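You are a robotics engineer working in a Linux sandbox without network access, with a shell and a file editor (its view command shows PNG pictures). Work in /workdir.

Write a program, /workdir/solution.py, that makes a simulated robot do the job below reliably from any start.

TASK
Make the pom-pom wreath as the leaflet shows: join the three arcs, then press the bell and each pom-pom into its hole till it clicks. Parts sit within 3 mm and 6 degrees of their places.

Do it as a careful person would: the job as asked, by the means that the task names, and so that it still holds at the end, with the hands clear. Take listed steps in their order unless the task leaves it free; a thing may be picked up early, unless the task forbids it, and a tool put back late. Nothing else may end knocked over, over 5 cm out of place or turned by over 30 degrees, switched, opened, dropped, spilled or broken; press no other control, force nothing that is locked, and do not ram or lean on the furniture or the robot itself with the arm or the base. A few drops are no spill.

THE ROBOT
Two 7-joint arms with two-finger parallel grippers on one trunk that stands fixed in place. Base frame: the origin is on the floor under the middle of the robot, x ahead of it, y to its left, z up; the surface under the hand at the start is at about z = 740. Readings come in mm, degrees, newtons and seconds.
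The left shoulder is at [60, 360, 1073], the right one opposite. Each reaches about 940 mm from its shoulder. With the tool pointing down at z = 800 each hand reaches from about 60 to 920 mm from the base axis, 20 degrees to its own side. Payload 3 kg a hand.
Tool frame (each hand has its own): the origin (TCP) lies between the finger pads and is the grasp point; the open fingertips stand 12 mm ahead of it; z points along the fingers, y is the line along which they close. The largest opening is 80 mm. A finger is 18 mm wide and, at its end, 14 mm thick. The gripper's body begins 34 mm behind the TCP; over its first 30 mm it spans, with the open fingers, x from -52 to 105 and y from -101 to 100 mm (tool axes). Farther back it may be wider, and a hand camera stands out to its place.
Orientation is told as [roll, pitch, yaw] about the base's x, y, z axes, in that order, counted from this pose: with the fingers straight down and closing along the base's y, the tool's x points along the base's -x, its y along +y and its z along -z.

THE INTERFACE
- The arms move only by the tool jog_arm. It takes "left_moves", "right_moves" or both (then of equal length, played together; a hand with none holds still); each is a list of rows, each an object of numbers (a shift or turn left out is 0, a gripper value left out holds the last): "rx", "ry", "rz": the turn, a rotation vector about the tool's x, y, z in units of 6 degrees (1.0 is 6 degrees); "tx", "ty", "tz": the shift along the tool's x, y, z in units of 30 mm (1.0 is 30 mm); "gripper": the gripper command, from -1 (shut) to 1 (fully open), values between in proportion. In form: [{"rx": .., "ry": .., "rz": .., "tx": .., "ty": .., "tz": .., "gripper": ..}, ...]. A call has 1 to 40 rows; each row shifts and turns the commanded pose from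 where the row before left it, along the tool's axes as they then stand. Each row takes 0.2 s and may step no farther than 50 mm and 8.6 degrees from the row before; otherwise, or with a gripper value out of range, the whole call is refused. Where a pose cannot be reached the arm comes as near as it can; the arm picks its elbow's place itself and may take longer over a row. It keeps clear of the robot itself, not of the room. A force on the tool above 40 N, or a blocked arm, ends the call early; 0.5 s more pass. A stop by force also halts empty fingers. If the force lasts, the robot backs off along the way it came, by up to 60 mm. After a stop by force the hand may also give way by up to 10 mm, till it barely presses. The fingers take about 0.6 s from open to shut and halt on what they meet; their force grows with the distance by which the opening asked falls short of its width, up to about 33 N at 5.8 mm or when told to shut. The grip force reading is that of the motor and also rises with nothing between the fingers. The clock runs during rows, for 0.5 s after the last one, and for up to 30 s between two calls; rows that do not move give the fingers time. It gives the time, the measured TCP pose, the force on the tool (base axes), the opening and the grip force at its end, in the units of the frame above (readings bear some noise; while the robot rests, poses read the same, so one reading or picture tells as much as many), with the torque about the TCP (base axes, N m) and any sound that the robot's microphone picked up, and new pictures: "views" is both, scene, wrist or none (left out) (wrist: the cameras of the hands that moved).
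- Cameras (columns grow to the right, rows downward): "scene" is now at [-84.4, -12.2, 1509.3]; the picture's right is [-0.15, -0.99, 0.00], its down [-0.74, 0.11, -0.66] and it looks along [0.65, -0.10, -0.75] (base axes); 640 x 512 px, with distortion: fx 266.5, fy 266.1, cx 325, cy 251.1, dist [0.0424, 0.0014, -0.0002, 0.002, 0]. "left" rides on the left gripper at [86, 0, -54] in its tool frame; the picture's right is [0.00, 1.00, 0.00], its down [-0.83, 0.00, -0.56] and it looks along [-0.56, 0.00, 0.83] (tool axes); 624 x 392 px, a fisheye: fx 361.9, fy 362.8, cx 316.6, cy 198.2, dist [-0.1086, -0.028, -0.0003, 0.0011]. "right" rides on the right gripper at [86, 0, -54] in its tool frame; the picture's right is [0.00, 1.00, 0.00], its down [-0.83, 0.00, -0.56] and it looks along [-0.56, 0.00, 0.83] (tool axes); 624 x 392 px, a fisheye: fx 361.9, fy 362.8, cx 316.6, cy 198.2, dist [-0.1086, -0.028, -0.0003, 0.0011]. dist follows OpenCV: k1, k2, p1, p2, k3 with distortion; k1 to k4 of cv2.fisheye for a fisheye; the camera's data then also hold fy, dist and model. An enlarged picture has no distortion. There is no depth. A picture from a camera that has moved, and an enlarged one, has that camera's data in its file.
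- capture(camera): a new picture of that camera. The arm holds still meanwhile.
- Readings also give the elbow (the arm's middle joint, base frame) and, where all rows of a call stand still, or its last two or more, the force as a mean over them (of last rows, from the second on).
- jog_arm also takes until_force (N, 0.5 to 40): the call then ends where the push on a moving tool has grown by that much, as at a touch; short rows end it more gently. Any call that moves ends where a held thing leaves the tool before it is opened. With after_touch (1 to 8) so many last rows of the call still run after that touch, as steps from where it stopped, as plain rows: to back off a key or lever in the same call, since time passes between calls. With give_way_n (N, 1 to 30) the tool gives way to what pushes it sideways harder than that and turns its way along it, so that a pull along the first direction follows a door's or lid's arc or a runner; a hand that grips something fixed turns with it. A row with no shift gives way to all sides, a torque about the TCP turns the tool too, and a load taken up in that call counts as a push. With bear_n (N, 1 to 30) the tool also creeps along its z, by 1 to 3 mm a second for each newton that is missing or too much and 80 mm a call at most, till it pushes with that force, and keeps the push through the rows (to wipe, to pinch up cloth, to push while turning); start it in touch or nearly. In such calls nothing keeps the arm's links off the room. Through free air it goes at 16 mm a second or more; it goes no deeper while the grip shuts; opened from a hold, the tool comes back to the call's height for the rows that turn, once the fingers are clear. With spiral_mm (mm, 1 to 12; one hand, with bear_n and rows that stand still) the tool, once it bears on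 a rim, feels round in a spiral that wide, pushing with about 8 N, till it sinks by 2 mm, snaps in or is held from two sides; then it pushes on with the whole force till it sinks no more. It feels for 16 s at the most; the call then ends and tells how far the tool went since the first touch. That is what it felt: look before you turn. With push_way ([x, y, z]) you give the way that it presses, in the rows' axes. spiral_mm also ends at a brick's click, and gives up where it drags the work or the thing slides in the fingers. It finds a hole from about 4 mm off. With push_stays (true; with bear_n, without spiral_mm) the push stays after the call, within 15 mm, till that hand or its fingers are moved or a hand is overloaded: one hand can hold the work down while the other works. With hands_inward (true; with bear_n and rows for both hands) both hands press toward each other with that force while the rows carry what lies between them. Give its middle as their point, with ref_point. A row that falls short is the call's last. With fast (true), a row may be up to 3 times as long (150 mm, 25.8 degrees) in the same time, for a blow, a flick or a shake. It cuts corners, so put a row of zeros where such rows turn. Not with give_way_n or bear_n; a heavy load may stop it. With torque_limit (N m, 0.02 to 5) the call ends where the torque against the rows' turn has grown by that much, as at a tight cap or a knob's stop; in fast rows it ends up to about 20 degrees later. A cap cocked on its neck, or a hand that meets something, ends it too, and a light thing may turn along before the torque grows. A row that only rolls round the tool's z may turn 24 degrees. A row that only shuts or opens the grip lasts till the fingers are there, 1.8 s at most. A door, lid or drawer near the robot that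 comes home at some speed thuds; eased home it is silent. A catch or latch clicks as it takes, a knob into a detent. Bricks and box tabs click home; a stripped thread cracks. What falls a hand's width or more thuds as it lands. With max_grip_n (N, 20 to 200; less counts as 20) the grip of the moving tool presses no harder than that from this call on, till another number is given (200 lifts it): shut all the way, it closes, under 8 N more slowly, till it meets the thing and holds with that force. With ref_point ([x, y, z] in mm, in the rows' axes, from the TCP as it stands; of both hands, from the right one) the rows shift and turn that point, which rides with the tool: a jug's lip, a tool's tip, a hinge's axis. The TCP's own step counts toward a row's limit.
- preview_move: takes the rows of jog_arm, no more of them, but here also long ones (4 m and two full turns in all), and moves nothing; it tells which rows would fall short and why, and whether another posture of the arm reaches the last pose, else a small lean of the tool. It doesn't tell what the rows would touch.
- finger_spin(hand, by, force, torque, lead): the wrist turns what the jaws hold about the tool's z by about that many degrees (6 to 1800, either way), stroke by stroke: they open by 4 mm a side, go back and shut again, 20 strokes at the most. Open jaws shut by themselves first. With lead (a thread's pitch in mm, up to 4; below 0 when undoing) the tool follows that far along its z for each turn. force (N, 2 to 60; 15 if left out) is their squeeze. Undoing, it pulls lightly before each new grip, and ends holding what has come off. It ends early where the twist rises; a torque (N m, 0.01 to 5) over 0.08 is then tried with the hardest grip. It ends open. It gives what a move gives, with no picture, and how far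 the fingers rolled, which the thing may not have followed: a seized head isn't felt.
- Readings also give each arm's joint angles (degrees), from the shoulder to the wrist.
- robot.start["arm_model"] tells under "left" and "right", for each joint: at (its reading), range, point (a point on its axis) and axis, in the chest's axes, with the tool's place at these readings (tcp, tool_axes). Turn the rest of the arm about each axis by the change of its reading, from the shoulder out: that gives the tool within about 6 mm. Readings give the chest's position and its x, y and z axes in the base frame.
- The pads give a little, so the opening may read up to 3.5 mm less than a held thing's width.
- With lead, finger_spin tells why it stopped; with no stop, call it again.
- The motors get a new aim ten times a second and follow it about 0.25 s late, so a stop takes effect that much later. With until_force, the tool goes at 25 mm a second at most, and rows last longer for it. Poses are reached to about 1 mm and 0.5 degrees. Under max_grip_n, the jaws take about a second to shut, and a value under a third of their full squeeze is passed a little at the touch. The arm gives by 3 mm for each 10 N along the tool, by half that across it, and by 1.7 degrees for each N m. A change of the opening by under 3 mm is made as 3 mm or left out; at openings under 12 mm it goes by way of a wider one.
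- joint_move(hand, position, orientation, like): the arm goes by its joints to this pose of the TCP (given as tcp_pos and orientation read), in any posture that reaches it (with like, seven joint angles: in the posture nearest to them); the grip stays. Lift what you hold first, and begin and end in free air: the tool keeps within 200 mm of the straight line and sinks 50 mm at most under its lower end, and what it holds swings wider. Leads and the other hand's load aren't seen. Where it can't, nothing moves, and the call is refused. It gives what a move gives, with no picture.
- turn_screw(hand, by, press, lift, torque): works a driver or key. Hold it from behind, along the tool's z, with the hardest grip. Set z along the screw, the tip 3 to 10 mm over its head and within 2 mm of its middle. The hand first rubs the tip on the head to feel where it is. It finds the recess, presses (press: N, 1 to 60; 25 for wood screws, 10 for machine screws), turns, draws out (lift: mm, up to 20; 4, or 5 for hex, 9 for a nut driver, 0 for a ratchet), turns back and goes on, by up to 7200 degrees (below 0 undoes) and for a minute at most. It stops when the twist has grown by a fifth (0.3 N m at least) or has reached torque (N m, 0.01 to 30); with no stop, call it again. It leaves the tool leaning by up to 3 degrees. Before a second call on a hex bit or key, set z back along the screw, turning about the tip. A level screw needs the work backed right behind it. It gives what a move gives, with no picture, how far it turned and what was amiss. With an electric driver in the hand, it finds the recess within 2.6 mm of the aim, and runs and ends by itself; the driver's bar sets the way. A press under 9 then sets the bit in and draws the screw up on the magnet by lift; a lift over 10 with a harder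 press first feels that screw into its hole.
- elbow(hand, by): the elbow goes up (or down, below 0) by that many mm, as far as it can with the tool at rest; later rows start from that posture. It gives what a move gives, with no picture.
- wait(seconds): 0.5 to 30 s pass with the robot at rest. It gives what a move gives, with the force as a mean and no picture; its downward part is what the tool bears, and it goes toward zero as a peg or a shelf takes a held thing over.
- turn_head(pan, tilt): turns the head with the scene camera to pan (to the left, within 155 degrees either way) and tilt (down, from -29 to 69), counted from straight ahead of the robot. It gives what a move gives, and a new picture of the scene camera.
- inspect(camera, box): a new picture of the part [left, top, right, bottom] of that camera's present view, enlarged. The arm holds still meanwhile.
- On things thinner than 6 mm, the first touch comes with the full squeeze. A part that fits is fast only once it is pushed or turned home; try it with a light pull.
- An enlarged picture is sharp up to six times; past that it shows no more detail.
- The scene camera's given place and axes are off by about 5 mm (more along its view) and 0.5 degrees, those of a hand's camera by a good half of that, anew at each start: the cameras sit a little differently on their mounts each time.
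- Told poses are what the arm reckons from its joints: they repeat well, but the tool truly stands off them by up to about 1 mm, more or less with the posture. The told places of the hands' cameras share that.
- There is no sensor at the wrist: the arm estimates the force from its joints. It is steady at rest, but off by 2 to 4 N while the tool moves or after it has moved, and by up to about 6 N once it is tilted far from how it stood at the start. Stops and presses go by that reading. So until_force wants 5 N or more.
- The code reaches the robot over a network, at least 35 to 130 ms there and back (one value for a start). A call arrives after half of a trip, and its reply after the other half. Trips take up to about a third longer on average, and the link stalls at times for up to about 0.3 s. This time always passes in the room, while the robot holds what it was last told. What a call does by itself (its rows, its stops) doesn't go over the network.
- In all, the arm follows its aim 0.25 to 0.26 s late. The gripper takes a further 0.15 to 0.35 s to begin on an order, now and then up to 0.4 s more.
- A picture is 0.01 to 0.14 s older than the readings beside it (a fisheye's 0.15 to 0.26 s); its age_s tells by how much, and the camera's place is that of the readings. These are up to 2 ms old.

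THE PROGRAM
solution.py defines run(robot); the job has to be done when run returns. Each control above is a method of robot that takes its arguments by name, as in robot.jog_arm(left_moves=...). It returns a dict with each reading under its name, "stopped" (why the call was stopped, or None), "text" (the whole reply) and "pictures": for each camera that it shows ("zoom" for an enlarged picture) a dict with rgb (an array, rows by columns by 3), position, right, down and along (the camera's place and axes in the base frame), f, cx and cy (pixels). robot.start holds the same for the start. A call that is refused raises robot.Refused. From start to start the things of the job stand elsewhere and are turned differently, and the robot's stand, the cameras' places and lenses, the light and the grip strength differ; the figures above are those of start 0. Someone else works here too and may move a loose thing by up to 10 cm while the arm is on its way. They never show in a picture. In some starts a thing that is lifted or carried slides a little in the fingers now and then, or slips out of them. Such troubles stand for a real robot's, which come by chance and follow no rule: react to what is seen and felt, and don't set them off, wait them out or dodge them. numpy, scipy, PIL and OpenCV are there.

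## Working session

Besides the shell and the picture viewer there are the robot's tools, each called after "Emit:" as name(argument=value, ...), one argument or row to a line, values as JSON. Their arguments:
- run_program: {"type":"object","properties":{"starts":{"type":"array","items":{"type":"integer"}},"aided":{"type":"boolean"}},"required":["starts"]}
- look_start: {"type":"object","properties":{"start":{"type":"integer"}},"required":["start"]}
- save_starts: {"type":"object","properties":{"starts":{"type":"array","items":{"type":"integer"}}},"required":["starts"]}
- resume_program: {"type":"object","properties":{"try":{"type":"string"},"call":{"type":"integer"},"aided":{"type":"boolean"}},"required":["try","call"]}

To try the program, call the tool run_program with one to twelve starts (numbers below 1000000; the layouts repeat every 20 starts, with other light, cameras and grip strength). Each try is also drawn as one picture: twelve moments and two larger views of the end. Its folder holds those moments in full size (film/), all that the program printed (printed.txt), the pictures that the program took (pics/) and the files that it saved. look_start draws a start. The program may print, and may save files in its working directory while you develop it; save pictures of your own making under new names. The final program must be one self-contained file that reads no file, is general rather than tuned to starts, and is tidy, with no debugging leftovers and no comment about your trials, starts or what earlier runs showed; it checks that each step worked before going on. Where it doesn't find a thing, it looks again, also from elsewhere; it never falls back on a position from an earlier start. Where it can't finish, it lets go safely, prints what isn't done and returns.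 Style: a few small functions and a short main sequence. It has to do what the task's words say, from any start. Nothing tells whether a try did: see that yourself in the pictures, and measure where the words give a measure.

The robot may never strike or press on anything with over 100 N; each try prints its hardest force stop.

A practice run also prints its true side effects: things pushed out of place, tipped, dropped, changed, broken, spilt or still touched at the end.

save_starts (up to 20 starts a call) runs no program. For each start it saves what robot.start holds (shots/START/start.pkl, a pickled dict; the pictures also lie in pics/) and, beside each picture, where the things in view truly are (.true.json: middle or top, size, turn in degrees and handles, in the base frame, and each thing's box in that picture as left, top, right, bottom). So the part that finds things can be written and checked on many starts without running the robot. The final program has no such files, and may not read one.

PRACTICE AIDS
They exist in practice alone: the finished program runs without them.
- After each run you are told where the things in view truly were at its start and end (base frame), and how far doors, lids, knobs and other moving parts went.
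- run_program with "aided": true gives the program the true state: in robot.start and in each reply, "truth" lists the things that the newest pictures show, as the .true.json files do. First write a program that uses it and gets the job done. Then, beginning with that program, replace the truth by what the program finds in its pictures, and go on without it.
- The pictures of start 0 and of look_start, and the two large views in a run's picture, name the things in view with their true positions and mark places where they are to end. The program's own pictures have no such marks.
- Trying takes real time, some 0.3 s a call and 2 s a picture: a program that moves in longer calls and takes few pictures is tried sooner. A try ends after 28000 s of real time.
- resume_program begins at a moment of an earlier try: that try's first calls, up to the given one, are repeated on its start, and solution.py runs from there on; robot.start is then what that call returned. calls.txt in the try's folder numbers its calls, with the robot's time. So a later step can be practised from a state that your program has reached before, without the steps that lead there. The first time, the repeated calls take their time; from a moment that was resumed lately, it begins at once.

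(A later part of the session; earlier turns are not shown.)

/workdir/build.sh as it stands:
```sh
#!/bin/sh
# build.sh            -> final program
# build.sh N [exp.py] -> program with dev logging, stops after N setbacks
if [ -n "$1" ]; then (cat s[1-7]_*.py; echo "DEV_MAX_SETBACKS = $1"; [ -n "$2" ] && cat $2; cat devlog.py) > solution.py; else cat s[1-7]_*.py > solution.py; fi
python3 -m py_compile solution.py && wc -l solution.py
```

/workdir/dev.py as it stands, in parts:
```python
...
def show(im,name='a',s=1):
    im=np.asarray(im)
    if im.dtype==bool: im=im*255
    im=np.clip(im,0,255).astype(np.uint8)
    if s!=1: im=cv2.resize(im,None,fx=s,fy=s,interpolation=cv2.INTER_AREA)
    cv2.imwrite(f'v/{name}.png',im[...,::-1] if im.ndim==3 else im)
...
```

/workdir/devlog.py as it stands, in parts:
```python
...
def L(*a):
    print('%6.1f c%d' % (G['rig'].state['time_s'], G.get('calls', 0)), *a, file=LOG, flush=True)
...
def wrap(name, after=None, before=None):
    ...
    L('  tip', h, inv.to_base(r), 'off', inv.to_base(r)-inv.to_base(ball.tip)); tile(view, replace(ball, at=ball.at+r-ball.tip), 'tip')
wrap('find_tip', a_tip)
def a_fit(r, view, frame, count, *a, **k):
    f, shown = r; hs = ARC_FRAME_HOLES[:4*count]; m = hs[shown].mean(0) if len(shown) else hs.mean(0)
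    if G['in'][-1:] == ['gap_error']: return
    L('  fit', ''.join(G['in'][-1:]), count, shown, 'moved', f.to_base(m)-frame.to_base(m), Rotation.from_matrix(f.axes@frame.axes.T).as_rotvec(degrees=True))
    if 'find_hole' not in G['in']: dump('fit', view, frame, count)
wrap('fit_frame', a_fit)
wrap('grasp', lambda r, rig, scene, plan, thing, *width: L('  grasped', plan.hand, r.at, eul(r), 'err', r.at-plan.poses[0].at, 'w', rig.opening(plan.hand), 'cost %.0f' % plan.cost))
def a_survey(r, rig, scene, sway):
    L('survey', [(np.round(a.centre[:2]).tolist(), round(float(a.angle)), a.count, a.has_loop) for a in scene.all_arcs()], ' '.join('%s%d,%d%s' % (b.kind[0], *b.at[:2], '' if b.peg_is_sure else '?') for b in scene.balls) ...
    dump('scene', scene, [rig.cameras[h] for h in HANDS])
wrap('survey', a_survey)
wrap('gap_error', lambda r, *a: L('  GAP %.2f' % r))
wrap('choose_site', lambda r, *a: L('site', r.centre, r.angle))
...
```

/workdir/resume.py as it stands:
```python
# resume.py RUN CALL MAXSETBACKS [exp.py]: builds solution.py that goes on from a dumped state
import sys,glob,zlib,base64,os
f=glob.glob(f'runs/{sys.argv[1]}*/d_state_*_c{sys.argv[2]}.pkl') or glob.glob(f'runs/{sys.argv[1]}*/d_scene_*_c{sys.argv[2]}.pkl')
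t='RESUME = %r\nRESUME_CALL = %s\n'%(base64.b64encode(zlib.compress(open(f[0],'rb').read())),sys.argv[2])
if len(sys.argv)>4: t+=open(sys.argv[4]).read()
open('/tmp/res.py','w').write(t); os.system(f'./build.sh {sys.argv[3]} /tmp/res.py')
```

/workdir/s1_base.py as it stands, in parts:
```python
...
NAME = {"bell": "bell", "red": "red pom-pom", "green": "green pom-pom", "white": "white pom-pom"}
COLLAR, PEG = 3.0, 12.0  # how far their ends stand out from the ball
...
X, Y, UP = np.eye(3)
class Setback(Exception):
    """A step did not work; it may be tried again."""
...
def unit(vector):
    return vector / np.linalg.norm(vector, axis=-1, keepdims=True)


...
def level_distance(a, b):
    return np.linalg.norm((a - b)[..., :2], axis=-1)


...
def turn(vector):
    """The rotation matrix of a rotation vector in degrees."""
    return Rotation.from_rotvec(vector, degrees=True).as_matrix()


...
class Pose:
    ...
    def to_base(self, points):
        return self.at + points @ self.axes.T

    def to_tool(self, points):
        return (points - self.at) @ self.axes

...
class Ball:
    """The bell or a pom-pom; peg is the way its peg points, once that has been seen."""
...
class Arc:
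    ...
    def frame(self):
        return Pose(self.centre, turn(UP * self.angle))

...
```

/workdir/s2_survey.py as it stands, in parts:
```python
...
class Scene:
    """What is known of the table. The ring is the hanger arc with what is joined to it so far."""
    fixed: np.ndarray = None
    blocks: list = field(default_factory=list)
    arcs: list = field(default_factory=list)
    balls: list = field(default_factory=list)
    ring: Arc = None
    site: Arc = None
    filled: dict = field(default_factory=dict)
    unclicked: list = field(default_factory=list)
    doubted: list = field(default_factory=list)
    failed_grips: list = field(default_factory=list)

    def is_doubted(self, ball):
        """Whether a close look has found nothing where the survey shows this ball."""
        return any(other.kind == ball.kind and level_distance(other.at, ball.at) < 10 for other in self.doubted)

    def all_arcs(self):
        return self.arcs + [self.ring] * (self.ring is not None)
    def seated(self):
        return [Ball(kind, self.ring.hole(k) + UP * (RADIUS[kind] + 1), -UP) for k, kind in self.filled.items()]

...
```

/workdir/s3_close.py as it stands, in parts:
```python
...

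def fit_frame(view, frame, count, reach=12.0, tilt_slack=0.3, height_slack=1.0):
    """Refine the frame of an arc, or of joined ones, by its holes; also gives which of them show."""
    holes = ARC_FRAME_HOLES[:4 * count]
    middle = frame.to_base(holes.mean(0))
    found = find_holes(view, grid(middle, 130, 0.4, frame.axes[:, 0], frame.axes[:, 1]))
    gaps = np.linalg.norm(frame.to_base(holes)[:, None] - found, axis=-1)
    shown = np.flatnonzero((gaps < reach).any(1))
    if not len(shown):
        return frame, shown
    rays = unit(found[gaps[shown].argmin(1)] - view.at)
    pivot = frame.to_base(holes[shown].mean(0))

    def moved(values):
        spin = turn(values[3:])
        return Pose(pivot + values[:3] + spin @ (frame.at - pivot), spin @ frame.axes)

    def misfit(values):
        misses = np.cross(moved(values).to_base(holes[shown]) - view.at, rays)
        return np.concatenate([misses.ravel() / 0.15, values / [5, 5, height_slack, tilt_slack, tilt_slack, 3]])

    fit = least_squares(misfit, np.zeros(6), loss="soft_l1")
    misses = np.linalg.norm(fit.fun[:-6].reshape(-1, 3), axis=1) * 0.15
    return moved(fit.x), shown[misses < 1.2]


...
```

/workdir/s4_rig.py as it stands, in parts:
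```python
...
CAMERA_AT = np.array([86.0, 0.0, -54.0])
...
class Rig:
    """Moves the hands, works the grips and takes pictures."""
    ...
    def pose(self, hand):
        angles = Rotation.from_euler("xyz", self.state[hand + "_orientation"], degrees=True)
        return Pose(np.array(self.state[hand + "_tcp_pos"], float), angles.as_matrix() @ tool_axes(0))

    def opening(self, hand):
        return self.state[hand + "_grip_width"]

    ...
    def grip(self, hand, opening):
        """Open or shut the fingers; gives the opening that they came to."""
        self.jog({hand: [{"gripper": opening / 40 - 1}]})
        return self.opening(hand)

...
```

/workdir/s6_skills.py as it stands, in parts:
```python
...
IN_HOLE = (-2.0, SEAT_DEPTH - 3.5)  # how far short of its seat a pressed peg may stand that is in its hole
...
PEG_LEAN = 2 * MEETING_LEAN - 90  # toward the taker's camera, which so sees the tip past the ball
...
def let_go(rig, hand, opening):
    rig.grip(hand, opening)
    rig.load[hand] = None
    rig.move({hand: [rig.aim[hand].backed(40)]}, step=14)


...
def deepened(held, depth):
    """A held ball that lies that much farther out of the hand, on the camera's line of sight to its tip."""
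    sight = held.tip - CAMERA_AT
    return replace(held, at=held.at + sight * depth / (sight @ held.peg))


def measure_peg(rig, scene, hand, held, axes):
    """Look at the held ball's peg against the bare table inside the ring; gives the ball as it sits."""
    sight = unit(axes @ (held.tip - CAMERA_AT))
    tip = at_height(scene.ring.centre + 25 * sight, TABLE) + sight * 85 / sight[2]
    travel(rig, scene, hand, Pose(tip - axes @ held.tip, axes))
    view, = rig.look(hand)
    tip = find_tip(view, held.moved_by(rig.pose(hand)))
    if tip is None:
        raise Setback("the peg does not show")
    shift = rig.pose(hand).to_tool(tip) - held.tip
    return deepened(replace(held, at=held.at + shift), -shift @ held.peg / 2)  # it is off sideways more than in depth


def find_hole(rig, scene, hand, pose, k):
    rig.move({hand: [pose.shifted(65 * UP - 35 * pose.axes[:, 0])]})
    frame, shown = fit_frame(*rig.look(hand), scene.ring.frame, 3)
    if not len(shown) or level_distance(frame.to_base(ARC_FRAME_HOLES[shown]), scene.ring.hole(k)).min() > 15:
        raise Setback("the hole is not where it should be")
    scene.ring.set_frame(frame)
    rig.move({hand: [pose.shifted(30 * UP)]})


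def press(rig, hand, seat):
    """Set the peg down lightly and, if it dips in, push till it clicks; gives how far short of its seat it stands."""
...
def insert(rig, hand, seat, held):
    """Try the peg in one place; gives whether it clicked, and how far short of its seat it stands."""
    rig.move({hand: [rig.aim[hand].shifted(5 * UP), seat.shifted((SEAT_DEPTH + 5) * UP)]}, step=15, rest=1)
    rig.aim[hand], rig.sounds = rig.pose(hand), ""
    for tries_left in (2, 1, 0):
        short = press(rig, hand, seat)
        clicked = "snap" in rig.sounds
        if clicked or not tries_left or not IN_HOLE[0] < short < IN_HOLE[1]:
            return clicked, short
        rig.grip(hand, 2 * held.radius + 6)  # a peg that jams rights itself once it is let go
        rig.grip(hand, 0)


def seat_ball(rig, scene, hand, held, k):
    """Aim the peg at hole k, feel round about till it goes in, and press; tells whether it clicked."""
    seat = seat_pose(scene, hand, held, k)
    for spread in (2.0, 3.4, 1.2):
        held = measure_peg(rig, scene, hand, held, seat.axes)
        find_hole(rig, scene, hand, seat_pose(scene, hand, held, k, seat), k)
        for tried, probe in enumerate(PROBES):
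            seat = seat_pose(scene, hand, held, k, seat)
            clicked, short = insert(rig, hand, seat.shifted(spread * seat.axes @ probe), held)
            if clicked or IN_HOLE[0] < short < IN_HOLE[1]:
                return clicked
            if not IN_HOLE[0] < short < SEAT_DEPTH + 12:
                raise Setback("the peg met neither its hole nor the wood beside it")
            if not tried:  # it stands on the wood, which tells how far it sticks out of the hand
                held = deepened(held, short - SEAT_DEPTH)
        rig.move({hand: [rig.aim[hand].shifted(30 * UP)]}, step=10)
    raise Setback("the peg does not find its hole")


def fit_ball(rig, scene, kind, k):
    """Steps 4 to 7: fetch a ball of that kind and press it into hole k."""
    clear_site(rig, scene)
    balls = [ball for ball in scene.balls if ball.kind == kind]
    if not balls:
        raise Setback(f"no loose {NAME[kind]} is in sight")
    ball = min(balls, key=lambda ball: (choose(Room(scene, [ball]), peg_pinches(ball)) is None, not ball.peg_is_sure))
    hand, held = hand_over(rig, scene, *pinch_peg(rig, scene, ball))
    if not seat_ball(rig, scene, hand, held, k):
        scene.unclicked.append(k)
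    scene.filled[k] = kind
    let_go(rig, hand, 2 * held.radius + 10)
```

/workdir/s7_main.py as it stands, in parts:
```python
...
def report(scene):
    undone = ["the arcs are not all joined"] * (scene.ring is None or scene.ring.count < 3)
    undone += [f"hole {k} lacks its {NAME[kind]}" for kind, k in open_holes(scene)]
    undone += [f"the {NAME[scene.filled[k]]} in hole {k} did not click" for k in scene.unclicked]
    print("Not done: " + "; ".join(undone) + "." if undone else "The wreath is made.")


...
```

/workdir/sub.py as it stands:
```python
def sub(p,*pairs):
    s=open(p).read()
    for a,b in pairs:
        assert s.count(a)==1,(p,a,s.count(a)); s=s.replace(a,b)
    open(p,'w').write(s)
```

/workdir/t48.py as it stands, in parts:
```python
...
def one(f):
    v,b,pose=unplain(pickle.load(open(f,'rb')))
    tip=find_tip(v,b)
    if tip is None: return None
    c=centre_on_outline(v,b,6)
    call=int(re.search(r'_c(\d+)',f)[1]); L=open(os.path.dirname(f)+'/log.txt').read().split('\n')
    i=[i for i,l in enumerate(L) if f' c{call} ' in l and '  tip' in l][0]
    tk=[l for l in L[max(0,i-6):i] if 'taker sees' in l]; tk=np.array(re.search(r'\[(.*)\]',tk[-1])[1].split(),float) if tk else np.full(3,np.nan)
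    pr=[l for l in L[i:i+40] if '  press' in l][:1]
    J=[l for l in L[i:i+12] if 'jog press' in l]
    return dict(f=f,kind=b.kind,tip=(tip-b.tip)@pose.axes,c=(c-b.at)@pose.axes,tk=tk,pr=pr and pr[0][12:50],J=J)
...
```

```bash
cd /workdir && for p in 'tilt 16' 'tilt 11' 'tilt 7 '; do f=$(grep -l "$p" runs/041_*/log.txt); echo $f; grep -B4 -A26 "$p" $f | grep -v unwind | sed 's/jog press//' | cut -c1-140; done
```

```text
runs/041_start82/log.txt
 261.8 c134   press False short 8.0 yaw -75
 265.0 c136     left [ 1.  -1.6  8.1] [-0.2 -0.6  0.3] F [-2.2, -0.8, 12.8] w 33.5 
 265.9 c137     left [ 1.3 -1.5  8.2] [-0.2 -0.6  0.4] F [-0.7, 0.8, 1.2] w 33.5 
 265.9 c137   press False short 8.1 yaw -75
 269.8 c140   TRUE bell left tilt 16 yaw -67.0 toolx 105 c [ 3.4 -0.3 -0.9] off [ 3.  -1.3  2.8]
 269.8 c140   tip left [ 6.6 -1.2 34.6] off [ 3.  -1.3  2.8]
 272.2 c142   fit find_hole 3 [ 2  3  4  8  9 10 11] moved [ 1.1 -0.8  0.5] [ 0.1  0.2 -0.6]
 277.0 c145     left [ 0.9 -0.1  5.9] [-0.1  0.4 -0. ] F [-1.0, 1.4, 7.9] w 33.5 
 278.4 c146     left [ 1.6 -3.4  4.6] [-0.3  0.  -0.1] F [-0.7, -2.8, 16.0] w 33.5 
 279.9 c147     left [ 1.5 -2.  -2.8] [-0.   0.2  0. ] F [-0.5, -2.1, 10.5] w 33.5 
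 281.3 c148     left [ 1.6 -2.1 -6.9] [-0.1 -0.1 -0. ] F [-1.3, -0.8, 14.7] w 33.5 
 282.7 c149     left [ 1.6 -2.2 -7. ] [-0.1 -0.2 -0. ] F [-5.0, 1.7, 25.9] w 33.5 
 283.7 c150     left [ 1.8 -2.3 -7.1] [-0.1 -0.3 -0. ] F [-5.6, 2.3, 28.0] w 33.5 
 284.5 c151     left [ 2.  -2.4 -7. ] [-0.1 -0.1 -0. ] F [-1.8, 1.0, 3.1] w 33.5 
 284.5 c151   press False short -7.1 yaw -76
 284.5 c151 SETBACK the peg met neither its hole nor the wood beside it ['fit_ball']
 284.5 c151 stand_clear
 290.6 c154    jog stand_clear left [530.3 168.3 757.6]  F [-1.2, 1.4, 0.8] w 33.5 ['touch']
 325.3 c170 survey [([408.0, 8.0], 33, 3, True)] b529,171 r457,-157 r715,185 g539,428 g568,62 g568,-386 w373,278 w436,-239 w471,-389 w642,25
 325.3 c170 fit_ball bell 0
 325.3 c170  aside bell [529.7 171.3 757.3] el -28 True
 343.9 c172   observe bell True [530.3 171.3 758.7] moved [ 0.5 -0.   1.4] peg 142 el -25 turned 3 True 576
 343.9 c172      truth [526.0, 175.0, 755.0] el -26 err [-0.  -0.4  1.1]
 350.9 c176   grasped left [529.7 171.6 759.5] [ -0.1   0.1 -39.7] err [-0.6  0.3 -0.2] w 33.5 cost -11
 361.6 c182   observe bell True [555.4 169.2 757.5] moved [ 5.4 -0.8 -0.5] peg 91 el 7 turned 7 True 675
 361.6 c182      truth [556.0, 175.0, 757.0] el 0 err [-0.7  0.2  1.2]
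 367.9 c186   grasped left [554.8 200.1 759.1] [  0.    0.1 -88.5] err [ 0.1 -0.1 -0.4] w 4.7 cost -11
 373.7 c189   taker sees [-0.4  0.   0.1]
 386.7 c197   TRUE bell right tilt 3 yaw -87.0 toolx -72 c [ 0.4 -0.8 -0.3] off [0.6 1.4 0.5]
 386.7 c197   tip right [ 5.2  1.4 30.2] off [0.6 1.4 0.5]
 389.2 c199   fit find_hole 3 [0 1 2 4 5 6 7] moved [-0.5 -0.3  0.4] [-0.2  0.   0.5]
runs/041_start114/log.txt
 610.8 c323   observe white True [ 535.8 -280.9  760.3] moved [ 0.3 -0.   0.3] peg 123 el 1 turned 3 True 912
 610.8 c323      truth [531.0, -276.0, 760.0] el 0 err [1.6 0.1 0.4]
 616.8 c327   grasped right [ 517.7 -252.4  762.2] [  0.1  -0.1 -57.2] err [-0.   0.3 -0.1] w 4.7 cost -10
 625.4 c330   taker sees [ 0.8  0.6 -4.5]
 637.9 c337   TRUE white left tilt 11 yaw -40.0 toolx 133 c [ 0.9 -0.3 -2.8] off [-3.9  1.  -3.5]
 637.9 c337   tip left [ 1.1  1.  28.6] off [-3.9  1.  -3.5]
 640.3 c339   fit find_hole 3 [ 1  3  9 11] moved [ 0.6 -0.3  0.1] [-0.2  0.1 -0. ]
 644.6 c342     left [ 0.6 -0.6  5.4] [ 0.1 -0.5 -0. ] F [-1.8, 0.4, 6.1] w 38.6 
 646.0 c343     left [ 1.  -0.7  3.5] [-0.  -0.7 -0. ] F [-2.2, 0.2, 14.5] w 38.6 
 647.3 c344     left [ 1.4 -0.7  2.8] [-0.3 -0.6 -0.1] F [-4.2, 2.5, 23.1] w 38.6 
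 648.5 c345     left [ 1.3 -0.6  2.1] [-0.3 -0.6 -0.1] F [-5.3, 3.2, 27.1] w 38.6 
 649.4 c346     left [ 1.4 -0.6  1.8] [-0.3 -0.6 -0.1] F [-6.1, 3.8, 29.4] w 38.6 
 650.1 c347     left [ 1.  -0.7  2.2] [-0.2 -0.5 -0.2] F [-0.1, 0.5, 2.5] w 38.6 
 650.1 c347   press False short 1.8 yaw -47
 654.1 c350     left [0.6 0.2 2. ] [-0.2 -0.5 -0.2] F [0.5, -0.1, 0.1] w 38.6 
 655.4 c351     left [ 0.9 -0.2  1.2] [-0.2 -0.6 -0.1] F [-1.9, 1.5, 9.5] w 38.6 
 656.8 c352     left [ 1.2 -0.2 -3.6] [-0.2 -0.6 -0.1] F [-1.3, 2.0, 13.0] w 38.6 ['heard: snap']
 657.5 c353     left [ 1.8 -0.3 -3.5] [-0.2 -0.6 -0.1] F [0.0, -0.2, 0.7] w 38.6 
 657.5 c353   press True short -3.6 yaw -47
 659.6 c355 fit_ball white 3
 667.2 c358   observe white True [638.8   5.1 760.6] moved [-1.2  0.1  0.7] peg -87 el 3 turned 1 True 931
 667.2 c358      truth [639.0, -2.0, 760.0] el 0 err [0.  1.1 1. ]
 673.1 c362   grasped right [641.1 -28.8 762.8] [-0.2  0.  92.9] err [ 0.8 -0.4  0.2] w 4.7 cost -5
 678.5 c365   taker sees [ 0.6 -0.  -0.1]
 691.4 c372   TRUE white left tilt 1 yaw -166.0 toolx 13 c [ 0.1 -0.1  0.1] off [0.8 0.7 0.7]
 691.4 c372   tip left [ 5.8  0.7 32.8] off [0.8 0.7 0.7]
 695.2 c374   fit find_hole 3 [ 7  9 11] moved [-0.5  0.1  0.3] [-0.  -0.2  0.7]
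 699.5 c377     left [0.3 0.4 4.9] [ 0.  -0.2 -0.2] F [-0.6, 1.1, 3.4] w 38.6 
 700.9 c378     left [ 0.6  0.5 -0.6] [ 0.  -0.2 -0.2] F [-0.8, 1.7, 4.7] w 38.6 ['heard: snap']
 701.6 c379     left [ 0.7  0.7 -0.7] [ 0.  -0.2 -0.2] F [0.4, 1.1, 0.6] w 38.6 
 701.6 c379   press True short -0.6 yaw -166
runs/041_start62/log.txt
 634.6 c335      truth [555.0, 156.0, 763.0] el 27 err [ 2.9  1.2 -0.2]
 641.3 c339   grasped left [535.8 152.2 777.3] [ 0.3 27.4 12.3] err [ 0.8 -0.1 -0.1] w 4.8 cost -10
 650.4 c342   taker sees [-0.3  0.4  3.6]
 667.0 c350   TRUE white right tilt 7 yaw 75.0 toolx -164 c [ 2.3 -0.1  0.8] off [2.  0.6 1.8]
 667.0 c350   tip right [ 7.   0.6 33.9] off [2.  0.6 1.8]
 669.5 c352   fit find_hole 3 [3 7 9] moved [1.6 1.9 0.9] [0.  0.1 0.1]
 673.9 c355     right [0.9 0.9 5.7] [-0.  -0.   0.3] F [1.5, -1.1, 4.7] w 38.7 
 675.3 c356     right [0.9 0.9 3.6] [ 0.1 -0.1  0.3] F [-0.5, -4.1, 13.5] w 38.7 
 676.7 c357     right [ 0.4  0.8 -0.5] [ 0.1 -0.2  0.3] F [-1.2, -3.9, 16.8] w 38.7 ['heard: snap']
 677.4 c358     right [ 0.6  0.9 -0.1] [ 0.  -0.1  0.3] F [1.1, 0.1, 0.2] w 38.7 
 677.4 c358   press True short -0.5 yaw 4
 679.6 c360 fit_ball white 5
 679.6 c360  aside white [ 670.1 -177.6  760. ] el 9 True
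 684.0 c362   observe white True [ 669.9 -177.6  760.2] moved [-0.2  0.   0.1] peg -102 el 13 turned 4 True 804
 684.0 c362      truth [668.0, -185.0, 761.0] el 8 err [0.7 1.7 0.5]
 690.7 c366   grasped right [ 670.  -177.7  760.8] [-0.3  0.2 79.8] err [ 0.1 -0.1 -0.4] w 37.9 cost -10
 700.2 c372   observe white True [ 576.1 -139.2  760. ] moved [ 0.1  2.8 -0.5] peg -91 el 5 turned 7 True 748
 700.2 c372      truth [576.0, -147.0, 760.0] el 0 err [-0.   1.9  0.5]
 706.3 c376   grasped right [ 576.  -172.8  762. ] [ 0.   0.  88.6] err [ 0.5 -0.2  0. ] w 4.6 cost -11
 711.8 c379   taker sees [ 1.5 -0.   0. ]
 723.4 c386   TRUE white left tilt 2 yaw -119.0 toolx 76 c [ 0.8 -0.   0.6] off [1.  1.5 1. ]
 723.4 c386   tip left [ 6.   1.5 33.1] off [1.  1.5 1. ]
 725.8 c388   fit find_hole 3 [3 5 9] moved [ 0.8 -0.7  0.5] [-0.   0.  -0.3]
 730.2 c391     left [ 0.3 -0.1  4.6] [0.2 0.  0.2] F [-1.5, 1.0, 6.8] w 37.8 
 731.6 c392     left [ 0.4  0.2 -0.5] [0.2 0.  0.2] F [-3.1, 2.5, 8.0] w 37.8 ['heard: snap']
 732.4 c393     left [ 0.2  0.3 -0.5] [0.1 0.1 0.2] F [-1.8, 0.9, 0.2] w 37.8 
 732.4 c393   press True short -0.5 yaw -104
 734.6 c395 fit_ball white 7
 734.6 c395  aside white [ 727.1 -284.1  760.5] el -5 True
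 744.8 c399   observe white True [ 727.  -283.5  761.3] moved [-0.1  0.5  0.8] peg 37 el -2 turned 5 True 180
```

```bash
cd /workdir && for s in 82 62 70 114; do echo == $s; grep -h 'TRUE\|  press \|fit find_hole\|fit_ball' runs/041_start$s/log.txt | cut -c13- | awk '/fit_ball/{if(n>1)print b; b=$0; n=0; next} /press/{n++; b=b" | "$2" "$4; next} {b=b"\n   "$0} END{if(n>1)print b}' | cut -c1-260; done
```

```text
== 82

   it_ball bell 0
     TRUE bell left tilt 1 yaw -70.0 toolx 105 c [1.2 0.2 2. ] off [0.6 0.1 0.6]
     fit find_hole 3 [ 2  3  4  8  9 10 11] moved [ 0.6 -0.8  0.3] [-0.1  0.1  0. ] | False 10.7 | False 9.0 | False 8.4 | False 9.2 | False 8.5 | False 8.7 | False 8.0 | False 8.1
     TRUE bell left tilt 16 yaw -67.0 toolx 105 c [ 3.4 -0.3 -0.9] off [ 3.  -1.3  2.8]
     fit find_hole 3 [ 2  3  4  8  9 10 11] moved [ 1.1 -0.8  0.5] [ 0.1  0.2 -0.6] | False -7.1
fit_ball bell 0
     TRUE bell right tilt 3 yaw -87.0 toolx -72 c [ 0.4 -0.8 -0.3] off [0.6 1.4 0.5]
     fit find_hole 3 [0 1 2 4 5 6 7] moved [-0.5 -0.3  0.4] [-0.2  0.   0.5] | False 8.4 | True -1.0
fit_ball red 8
     TRUE red right tilt 1 yaw 165.0 toolx -12 c [-1.8  0.3  2.4] off [0.2 0.2 0.2]
     fit find_hole 3 [ 0  4  5  7 10 11] moved [ 1.8 -0.1 -0.2] [ 0.1 -0.1 -0.3] | False 11.2 | True -0.6
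fit_ball white 3
     TRUE white right tilt 1 yaw 64.0 toolx -161 c [-0.7 -0.4 -0.4] off [-0.1 -0.4 -0.1]
     fit find_hole 3 [3 7 9] moved [0.  1.1 0. ] [ 0.1  0.  -0. ] | False 8.3 | True -0.7
== 62
fit_ball red 8
     TRUE red right tilt 1 yaw 180.0 toolx -14 c [ 1.7  0.6 -1.2] off [ 0.2 -0.2  0.2]
     fit find_hole 3 [ 0  4  5  7 10 11] moved [-0.8  0.4 -0. ] [ 0.1 -0.3 -0.4] | False 8.0 | True -0.8
fit_ball white 11
     TRUE white left tilt 2 yaw -120.0 toolx 76 c [ 0.8  0.4 -0.6] off [-0.   1.2  0. ]
     fit find_hole 3 [ 3 11] moved [ 1.3 -6.5 -5.4] [ 0.1 -0.2  3.3] | False 8.6 | False 8.9 | False 8.8 | False 9.4 | False 8.6 | False 9.4 | False 8.8 | False 9.3
     TRUE white left tilt 2 yaw -117.0 toolx 79 c [ 1.2 -1.  -0.1] off [-0.3 -0.2 -0.3]
     fit find_hole 3 [3] moved [ 4.3  0.2 -0. ] [0. 0. 0.] | True -0.6
== 70
fit_ball white 3
     TRUE white right tilt 2 yaw 121.0 toolx -44 c [ 0.6 -0.3 -1.2] off [0.3 1.  0.3]
     fit find_hole 3 [ 7  9 11] moved [0.3 0.2 0.6] [-0.1  0.   0.2] | False 8.1 | False 8.8 | False 8.6 | False 9.2 | False 9.0 | True -0.9
fit_ball white 7
     TRUE white left tilt 1 yaw -105.0 toolx 76 c [1.5 0.4 2.3] off [ 0.4 -0.3  0.4]
     fit find_hole 3 [ 3  9 11] moved [ 0.3 -0.4 -0.2] [0.  0.  0.2] | False 10.4 | True -0.9
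== 114
fit_ball green 2
     TRUE green left tilt 1 yaw -12.0 toolx 163 c [0.1 0.2 1.7] off [0.  0.7 0.1]
     fit find_hole 3 [0 1 3 8 9] moved [-0.6 -0.9  0.9] [-0.1  0.2  0.1] | False 10.4 | True -0.5
fit_ball green 6
     TRUE green right tilt 1 yaw 98.0 toolx -65 c [ 1.6  0.2 -0.1] off [ 0.3 -0.8  0.2]
     fit find_hole 3 [1 4 5 7] moved [-1.5 -0.5  0.7] [-0.  -0.2  0.2] | False 8.4 | True -0.6
fit_ball white 1
     TRUE white left tilt 11 yaw -40.0 toolx 133 c [ 0.9 -0.3 -2.8] off [-3.9  1.  -3.5]
     fit find_hole 3 [ 1  3  9 11] moved [ 0.6 -0.3  0.1] [-0.2  0.1 -0. ] | False 1.8 | True -3.6
```

```bash
cd /workdir && python3 - <<'E'
from sub import sub
sub('s3_close.py',
('''def fit_frame(view, frame, count, reach=12.0, tilt_slack=0.3, height_slack=1.0):
    """Refine the frame of an arc, or of joined ones, by its holes; also gives which of them show."""
''','''def fit_frame(view, frame, count, seated=(), reach=12.0, tilt_slack=0.3, height_slack=1.0):
    """Refine the frame of an arc, or of joined ones, by its open holes; also gives which of them show."""
'''),
('''    gaps = np.linalg.norm(frame.to_base(holes)[:, None] - found, axis=-1)
''','''    for ball in seated:
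        found = found[level_distance(found, ball.at) > ball.radius]
    gaps = np.linalg.norm(frame.to_base(holes)[:, None] - found, axis=-1)
'''))
sub('s2_survey.py',('''    unclicked: list = field(default_factory=list)
''',''))
sub('s7_main.py',('''    undone += [f"the {NAME[scene.filled[k]]} in hole {k} did not click" for k in scene.unclicked]
''',''))
sub('s6_skills.py',
('''def measure_peg(rig''','''def with_tip_at(held, tip):
    """A held ball whose tip shows at that point: the first millimetre off is a slide, the rest a turn."""
    slide = (tip - held.tip) / max(np.linalg.norm(tip - held.tip), 1)
    held = deepened(replace(held, at=held.at + slide), -slide @ held.peg / 2)
    sight = unit(tip - CAMERA_AT)
    across = np.cross(sight, np.cross(tip - held.at, sight)) / (held.radius + PEG)
    if across @ across > 0.9:
        raise Setback(f"the {NAME[held.kind]} sits askew in the fingers")
    return replace(held, peg=across + sight * np.sqrt(1 - across @ across))


def measure_peg(rig'''),
('''    shift = rig.pose(hand).to_tool(tip) - held.tip
    return deepened(replace(held, at=held.at + shift), -shift @ held.peg / 2)  # it is off sideways more than in depth
''','''    return with_tip_at(held, rig.pose(hand).to_tool(tip))
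'''),
('''fit_frame(*rig.look(hand), scene.ring.frame, 3)''','''fit_frame(*rig.look(hand), scene.ring.frame, 3, scene.seated())'''),
('''    rig.aim[hand], rig.sounds = rig.pose(hand), ""
    for tries_left in (2, 1, 0):
        short = press(rig, hand, seat)
        clicked = "snap" in rig.sounds
        if clicked or not tries_left or not IN_HOLE[0] < short < IN_HOLE[1]:
            return clicked, short
        rig.grip(hand, 2 * held.radius + 6)  # a peg that jams rights itself once it is let go
        rig.grip(hand, 0)
''','''    rig.aim[hand], rig.sounds, width = rig.pose(hand), "", rig.opening(hand)
    for tries_left in (2, 1, 0):
        short = press(rig, hand, seat)
        if "snap" in rig.sounds or not IN_HOLE[0] < short < IN_HOLE[1]:
            return "snap" in rig.sounds, short
        rig.grip(hand, 2 * held.radius + 6)  # a peg that jams rights itself once it is let go
        if not tries_left or abs(rig.grip(hand, 0) - width) > 2:
            let_go(rig, hand, 2 * held.radius + 10)
            raise Setback(f"the {NAME[held.kind]} did not click")
'''),
('''feel round about till it goes in, and press; tells whether it clicked."""''','''feel round about till it goes in, and press till it clicks."""'''),
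('''            if clicked or IN_HOLE[0] < short < IN_HOLE[1]:
                return clicked
''','''            if clicked:
                return
'''),
('''    if not seat_ball(rig, scene, hand, held, k):
        scene.unclicked.append(k)
''','''    seat_ball(rig, scene, hand, held, k)
'''))
sub('devlog.py',("""wrap('find_tip', a_tip)
""","""wrap('find_tip', a_tip)
wrap('with_tip_at', lambda r, held, tip: L('  lean', np.degrees(np.arcsin(r.peg[:2])), 'at', r.at))
def a_hole(r, rig, scene, hand, pose, k):
    if 'TILT' in G: L('  RESIDUAL', G.pop('TILT'))
_look = Rig.look
def look(self, *hands):
    r = _look(self, *hands)
    if G.get('in', [])[-1:] == ['find_hole']:
        tr = [x['tilt'] for x in self.state.get('truth', []) if ('pom-pom' in x['name'] or 'bell' in x['name']) and np.linalg.norm(x['centre']-self.pose(hands[0]).at) < 20]
        if tr: L('  RESIDUAL', tr)
    return r
Rig.look = look
"""))
E
grep -n 'fit_frame(' s*.py; cat > exp.py <<'E'
_ho = hand_over
DELTAS = [-14, 14, -10, 10, -18, 18, -12, 12, -22, 22, -6, 6] + [0] * 40
def hand_over(rig, scene, giver, held):
    d = DELTAS.pop(0); L('DELTA', d)
    return _ho(rig, scene, giver, replace(held, peg=turn(Y * d) @ held.peg))
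E
grep -h 'fit_ball bell' runs/041_start112/log.txt; python3 - <<'E'
import sys; sys.path.insert(0,'/workdir')
import os; os.chdir('/workdir')
from dev import *
np.set_printoptions(precision=2,suppress=True)
held=Ball('white',0.5*UP,turn(Y*PEG_LEAN)@UP,True)
for off in ([0,0,0],[.5,.3,.47],[-3.6,.7,-3.4],[-3.9,1,-3.5],[2,.6,1.8],[4.3,.3,3.9]):
    h=with_tip_at(held,held.tip+off); print(off,np.degrees(np.arcsin(h.peg[:2])),h.at,h.tip-held.tip)
E
```

```text
s3_close.py:8:def fit_frame(view, frame, count, seated=(), reach=12.0, tilt_slack=0.3, height_slack=1.0):
s6_skills.py:72:    frame, shown = fit_frame(*rig.look(hand), arc.frame, arc.count)
s6_skills.py:223:    return view, *fit_frame(view, scene.ring.frame, count)
s6_skills.py:228:    first, second = (fit_frame(view, Pose(frame.at, frame.axes @ turn(UP * by)), 1)[0] for by in (0, 120))
s6_skills.py:288:    frame, shown = fit_frame(*rig.look(hand), rig.pose(hand) @ held, 1, tilt_slack=0.5, height_slack=2.0)
s6_skills.py:377:    frame, shown = fit_frame(*rig.look(hand), scene.ring.frame, 3, scene.seated())
solution.py:599:def fit_frame(view, frame, count, reach=12.0, tilt_slack=0.3, height_slack=1.0):
solution.py:1223:    frame, shown = fit_frame(*rig.look(hand), arc.frame, arc.count)
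solution.py:1374:    return view, *fit_frame(view, scene.ring.frame, count)
solution.py:1379:    first, second = (fit_frame(view, Pose(frame.at, frame.axes @ turn(UP * by)), 1)[0] for by in (0, 120))
solution.py:1439:    frame, shown = fit_frame(*rig.look(hand), rig.pose(hand) @ held, 1, tilt_slack=0.5, height_slack=2.0)
solution.py:1518:    frame, shown = fit_frame(*rig.look(hand), scene.ring.frame, 3)
 164.5 c81 fit_ball bell 0
[0, 0, 0] [9. 0.] [0.  0.  0.5] [-0.  0.  0.]
[0.5, 0.3, 0.47] [9. 0.] [0.8  0.3  0.65] [0.8  0.3  0.15]
[-3.6, 0.7, -3.4] [-1.91  1.06] [-1.17  0.14  0.29] [-7.24  0.73  0.16]
[-3.9, 1, -3.5] [-2.64  1.53] [-1.17  0.19  0.3 ] [-7.65  1.04  0.15]
[2, 0.6, 1.8] [14.14  0.66] [1.14 0.22 0.7 ] [ 3.95  0.59 -0.38]
[4.3, 0.3, 3.9] [24.93  0.41] [1.17 0.05 0.71] [ 9.65  0.28 -2.38]
```

```bash
cd /workdir; python3 resume.py 041_start112 81 14 exp.py
```

```text
1807 solution.py
```

Emit:
resume_program(
  try="041_start112",
  call=81,
  aided=true,
)

```text
start 112: the program ran to its end; ended at 1166 s after 512 calls; force stops 0; side effects: none; picture: runs/042_start112/film.png
truly, at the start (base frame, mm): hanger arc middle [776.0, 40.0, 746.0], turned -75.0 degrees; wreath arc middle [604.0, 122.0, 746.0], turned -7.0 degrees; wreath arc middle [684.0, -126.0, 746.0], turned -178.0 degrees; big white pom-pom middle [669.0, 126.0, 772.0], turned -104.0 degrees; wreath bell middle [844.0, -241.0, 758.0], turned 78.0 degrees; big white pom-pom middle [586.0, 160.0, 772.0], turned 32.0 degrees; big green pom-pom middle [676.0, -386.0, 760.0], turned -56.0 degrees; big white pom-pom middle [785.0, -176.0, 760.0], turned 140.0 degrees; big red pom-pom middle [825.0, 291.0, 760.0], turned 53.0 degrees; big white pom-pom middle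 [678.0, 5.0, 760.0], turned 126.0 degrees; big green pom-pom middle [834.0, 396.0, 760.0], turned -74.0 degrees; big white pom-pom middle [830.0, -357.0, 760.0], turned -30.0 degrees; big red pom-pom middle [692.0, -191.0, 759.0], turned -88.0 degrees; big white pom-pom middle [542.0, -220.0, 760.0], turned -86.0 degrees; big green pom-pom middle [807.0, 178.0, 760.0], turned 75.0 degrees; pom-pom block middle [695.0, -270.0, 751.0], turned -90.0 degrees
truly, at the end (base frame, mm): hanger arc middle [542.0, 3.0, 746.0], turned -58.0 degrees; wreath arc middle [414.0, -5.0, 746.0], turned 61.0 degrees; wreath arc middle [477.0, -107.0, 746.0], turned -179.0 degrees; big white pom-pom middle [535.0, 26.0, 768.0], turned 122.0 degrees; wreath bell middle [560.0, -13.0, 765.0], turned -158.0 degrees; big white pom-pom middle [451.0, 47.0, 769.0], turned -18.0 degrees; big green pom-pom middle [496.0, 47.0, 768.0], turned -27.0 degrees; big white pom-pom middle [415.0, -102.0, 768.0], turned -45.0 degrees; big red pom-pom middle [455.0, -123.0, 768.0], turned -133.0 degrees; big white pom-pom middle [390.0, -17.0, 768.0], turned -105.0 degrees; big green pom-pom middle [539.0, -99.0, 768.0], turned 61.0 degrees; big white pom-pom middle [561.0, -59.0, 768.0], turned 150.0 degrees; big red pom-pom middle [412.0, 23.0, 768.0], turned -88.0 degrees; big white pom-pom middle [500.0, -122.0, 768.0], turned 0.0 degrees; big green pom-pom middle [390.0, -62.0, 768.0], turned 116.0 degrees; little fir figure middle [625.0, -477.0, 788.0], turned -90.0 degrees
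Setback: the fingers shut to 0 mm, not to 40.
Setback: the peg does not show.
Setback: the peg does not show.
The wreath is made.
time 1166.1 misses 1
```

```bash
cd /workdir && cp final_038.py solution.py; grep -h 'DELTA\|TRUE\|lean\|RESID\|  press \|SETBACK\|tip NONE\|Error' runs/042_start112/log.txt | cut -c13-150
```

```text
ELTA -14
  TRUE bell left tilt 13 yaw -161.0 toolx 105 c [0.2 0.6 0.6] off [-2.7 -0.  -2.6]
  lean [ 0.6 -0.1] at [-1.2 -0.   0.3]
  RESIDUAL [4]
  press True short -0.3 yaw -75
DELTA 14
  TRUE red left tilt 15 yaw -89.0 toolx 45 c [4.1 0.2 0.1] off [4.  0.4 3.8]
  lean [24.   0.6] at [1.2 0.1 0.7]
  RESIDUAL [1]
  press True short -0.0 yaw -135
SETBACK the fingers shut to 0 mm, not to 40 ['fit_ball', 'lay_ball_aside', 'grasp']
DELTA -10
  TRUE red right tilt 7 yaw -136.0 toolx -16 c [ 0.2 -0.1 -0.3] off [-1.3  0.6 -1.2]
  lean [6.7 0.5] at [-1.1  0.3  0.3]
  RESIDUAL [5]
  press True short -0.5 yaw 165
DELTA 10
  TRUE green left tilt 10 yaw -28.0 toolx 165 c [2.2 0.1 1. ] off [2.8 0.3 2.7]
  lean [18.1  0.3] at [1.2 0.1 0.7]
  RESIDUAL [1]
  press True short -0.6 yaw -15
DELTA -18
  tip NONE
SETBACK the peg does not show ['fit_ball']
DELTA 18
  TRUE green left tilt 20 yaw 128.0 toolx -63 c [ 2.9 -0.4 -0.3] off [3.9 1.1 3.8]
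  lean [23.6  1.5] at [1.1 0.2 0.7]
  RESIDUAL [6]
  press False short 8.5 yaw 105
  press True short -0.3 yaw 105
DELTA -12
  TRUE green right tilt 12 yaw 59.0 toolx -136 c [-0.6 -0.4  0.5] off [-2.7 -0.7 -2.6]
  lean [ 1.2 -0.9] at [-1.2 -0.2  0.3]
  RESIDUAL [4]
  press True short -0.6 yaw 45
DELTA 12
  TRUE white right tilt 13 yaw 120.0 toolx -45 c [ 2.8 -0.4 -0.1] off [3.2 0.9 3.1]
  lean [19.8  1.2] at [1.1 0.2 0.7]
  RESIDUAL [3]
  press True short -1.4 yaw 136
DELTA -22
  tip NONE
SETBACK the peg does not show ['fit_ball']
DELTA 22
  TRUE white right tilt 22 yaw -23.0 toolx -166 c [1.9 0.  0. ] off [ 3.8 -0.5  3.7]
  lean [23.1 -0.7] at [ 1.2 -0.1  0.7]
  RESIDUAL [8]
  press True short -0.8 yaw 15
DELTA -6
  TRUE white right tilt 6 yaw -116.0 toolx 63 c [-1.3  0.8  1.1] off [-1.2  1.  -1.2]
  lean [6.5 0.9] at [-1.   0.5  0.3]
  RESIDUAL [3]
  press True short 0.3 yaw -116
DELTA 6
  TRUE white left tilt 7 yaw -46.0 toolx 135 c [1.1 0.8 1.3] off [2.4 0.2 2.3]
  lean [16.   0.2] at [1.2 0.  0.7]
  RESIDUAL [0]
  press True short 0.3 yaw -44
DELTA 0
  TRUE white right tilt 1 yaw 0.0 toolx -165 c [-0.2  0.2  0.6] off [ 0.  -0.3  0. ]
  lean [9. 0.] at [ 0.  -0.3  0.5]
  RESIDUAL [1]
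  press True short -0.5 yaw 16
DELTA 0
  TRUE white left tilt 1 yaw 150.0 toolx 76 c [1.3 0.2 0.1] off [ 0.2 -0.3  0.2]
  lean [9. 0.] at [ 0.4 -0.3  0.6]
  RESIDUAL [2]
  press True short 0.3 yaw -104
```

```bash
cd /workdir && cat > exp.py <<'E'
_ho = hand_over; _wt = with_tip_at
DELTAS = [-15, 0, -16, 0, 18, 0, -15, 0, 16] + [0] * 40
def hand_over(rig, scene, giver, held):
    d = DELTAS.pop(0); L('DELTA', d); G['d'] = d
    return _ho(rig, scene, giver, replace(held, peg=turn(Y * d) @ held.peg))
def with_tip_at(held, tip):
    new = _wt(held, tip)
    return replace(held, at=held.at + new.tip - held.tip) if G['d'] else new
E
c=$(grep -h 'fit_ball white 1$' runs/041_start112/log.txt | head -1 | awk '{print substr($2,2)}'); echo $c; python3 resume.py 041_start112 $c 14 exp.py
```

```text
321
1810 solution.py
```

Emit:
resume_program(
  try="041_start112",
  call=321,
  aided=true,
)

```text
start 112: the program ran to its end; ended at 1888 s after 575 calls; force stops 0; side effects: none; picture: runs/043_start112/film.png
truly, at the start (base frame, mm): hanger arc middle [776.0, 40.0, 746.0], turned -75.0 degrees; wreath arc middle [604.0, 122.0, 746.0], turned -7.0 degrees; wreath arc middle [684.0, -126.0, 746.0], turned -178.0 degrees; big white pom-pom middle [669.0, 126.0, 772.0], turned -104.0 degrees; wreath bell middle [844.0, -241.0, 758.0], turned 78.0 degrees; big white pom-pom middle [586.0, 160.0, 772.0], turned 32.0 degrees; big green pom-pom middle [676.0, -386.0, 760.0], turned -56.0 degrees; big white pom-pom middle [785.0, -176.0, 760.0], turned 140.0 degrees; big red pom-pom middle [825.0, 291.0, 760.0], turned 53.0 degrees; big white pom-pom middle [678.0, 5.0, 760.0], turned 126.0 degrees; big green pom-pom middle [834.0, 396.0,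 760.0], turned -74.0 degrees; big white pom-pom middle [830.0, -357.0, 760.0], turned -30.0 degrees; big red pom-pom middle [692.0, -191.0, 759.0], turned -88.0 degrees; big white pom-pom middle [542.0, -220.0, 760.0], turned -86.0 degrees; big green pom-pom middle [807.0, 178.0, 760.0], turned 75.0 degrees; pom-pom block middle [695.0, -270.0, 751.0], turned -90.0 degrees
truly, at the end (base frame, mm): hanger arc middle [543.0, 2.0, 746.0], turned -61.0 degrees; wreath arc middle [414.0, -1.0, 746.0], turned 60.0 degrees; wreath arc middle [474.0, -106.0, 746.0], turned 180.0 degrees; big white pom-pom middle [577.0, -301.0, 765.0], turned -155.0 degrees; wreath bell middle [559.0, -15.0, 766.0], turned -52.0 degrees; big white pom-pom middle [574.0, -204.0, 765.0], turned 29.0 degrees; big green pom-pom middle [611.0, 53.0, 757.0], turned 75.0 degrees; big white pom-pom middle [591.0, 133.0, 765.0], turned 161.0 degrees; big red pom-pom middle [317.0, -172.0, 757.0], turned -154.0 degrees; big white pom-pom middle [452.0, 49.0, 768.0], turned 15.0 degrees; big green pom-pom middle [536.0, -101.0, 773.0], turned 62.0 degrees; big white pom-pom middle [830.0, -357.0, 760.0], turned -30.0 degrees; big red pom-pom middle [412.0, 26.0, 768.0], turned -90.0 degrees; big white pom-pom middle [537.0, 25.0, 768.0], turned -30.0 degrees; big green pom-pom middle [313.0, 28.0, 765.0], turned -33.0 degrees; little fir figure middle [625.0, -477.0, 788.0], turned -90.0 degrees
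Setback: the white pom-pom did not click.
Setback: the peg does not show.
Setback: there is no room over the hole.
Setback: there is no room over the hole.
Setback: there is no room over the hole.
Setback: there is no room over the hole.
Setback: there is no room over the hole.
Setback: there is no room over the hole.
Setback: there is no room over the hole.
Setback: there is no room over the hole.
Setback: there is no room over the hole.
Setback: there is no room over the hole.
Not done: hole 5 lacks its white pom-pom; hole 7 lacks its white pom-pom; hole 9 lacks its white pom-pom; hole 11 lacks its white pom-pom.
time 1888.2 misses 2
```

```bash
cd /workdir && cp final_038.py solution.py; grep -h 'DELTA\|RESID\|  press \|SETBACK\|tip NONE\|Error\|survey\|aside\|fit_ball ' runs/043_start112/log.txt | cut -c1-170
```

```text
 630.8 c321 fit_ball white 1
 644.8 c328 DELTA -15
 666.7 c340   RESIDUAL [14]
 675.7 c347   press False short 4.3 yaw 123
 681.2 c351 SETBACK the white pom-pom did not click ['fit_ball']
 713.4 c366 survey [([474.0, -38.0], 31, 3, True)] w484,124 w542,-213 w543,217 w682,0 w790,-180 w827,-363
 713.4 c366 fit_ball white 1
 734.8 c372 DELTA 0
 756.3 c385   RESIDUAL [1]
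 761.5 c389   press False short 10.6 yaw -45
 766.9 c393   press True short -0.8 yaw -45
 769.3 c395 fit_ball white 3
 778.3 c401 DELTA -16
 797.1 c411   tip NONE
 797.1 c411 SETBACK the peg does not show ['fit_ball']
 836.0 c431 survey [([474.0, -38.0], 30, 3, True)] w484,124 w497,-278 w682,0 w789,-180 w826,-363
 836.0 c431 fit_ball white 3
 858.3 c437 DELTA 0
 883.6 c450   RESIDUAL [0]
 891.6 c456   press True short -1.0 yaw 15
 894.0 c458 fit_ball white 5
 904.5 c464 DELTA 18
 921.8 c472 SETBACK there is no room over the hole ['fit_ball']
 965.3 c492 survey [([474.0, -38.0], 31, 3, True)] w484,124 w498,-278 w586,126 w826,-363
 965.3 c492 fit_ball white 5
 965.3 c492  aside white [484.5 124.3 760.8] el -31 True
1016.1 c511  aside white [508.2 173.7 760.2] el -23 True
1043.3 c527 DELTA 0
1057.6 c535 SETBACK there is no room over the hole ['fit_ball']
1099.9 c555 survey [([474.0, -38.0], 30, 3, True)] w497,-278 w581,-299 w586,126 w826,-363
1099.9 c555 fit_ball white 5
1099.9 c555  aside white [ 497.9 -278.8  759.7] el 55 True
1145.7 c571 DELTA -15
1161.0 c579 SETBACK there is no room over the hole ['fit_ball']
1202.0 c598 survey [([474.0, -38.0], 30, 3, True)] w469,191 w581,-299 w586,126 w827,-363
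1202.0 c598 fit_ball white 5
1202.0 c598  aside white [469.4 191.7 759.7] el 54 True
1251.7 c615 DELTA 0
1265.4 c623 SETBACK there is no room over the hole ['fit_ball']
1310.0 c643 survey [([474.0, -38.0], 29, 3, True)] w571,-193 w581,-299 w586,126 w827,-363
1310.0 c643 fit_ball white 5
1310.0 c643  aside white [ 571.9 -193.8  759.8] el 53 True
1354.0 c659 DELTA 16
1370.0 c667 SETBACK there is no room over the hole ['fit_ball']
1409.5 c686 survey [([474.0, -36.0], 30, 3, True)] w546,130 w581,-299 w587,127 w826,-363
1409.5 c686 fit_ball white 5
1409.5 c686  aside white [546.4 130.1 759. ] el 51 True
1445.2 c698  aside white [512.  172.2 760. ] el 60 True
1465.7 c710  aside white [511.5 175.2 760. ] el 51 True
1497.8 c726 DELTA 0
1512.1 c734 SETBACK there is no room over the hole ['fit_ball']
1554.9 c754 survey [([474.0, -38.0], 30, 3, True)] w577,-192 w580,-299 w586,127 w827,-363
1554.9 c754 fit_ball white 5
1554.9 c754  aside white [ 577.3 -192.7  759.9] el 53 True
1598.8 c770 DELTA 0
1614.2 c778 SETBACK there is no room over the hole ['fit_ball']
1655.2 c797 survey [([474.0, -38.0], 30, 3, True)] w547,133 w581,-299 w588,127 w827,-363
1655.2 c797 fit_ball white 5
1678.9 c804 DELTA 0
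1694.3 c812 SETBACK there is no room over the hole ['fit_ball']
1734.0 c831 survey [([474.0, -38.0], 31, 3, True)] w577,-194 w581,-299 w590,128 w827,-363
1734.0 c831 fit_ball white 5
1734.0 c831  aside white [ 577.4 -194.9  759.8] el 53 True
1780.8 c848 DELTA 0
1796.5 c856 SETBACK there is no room over the hole ['fit_ball']
1837.7 c875 survey [([474.0, -38.0], 30, 3, True)] w546,132 w581,-299 w592,129 w827,-363
1837.7 c875 fit_ball white 5
1862.0 c882 DELTA 0
1877.0 c890 SETBACK there is no room over the hole ['fit_ball']
```

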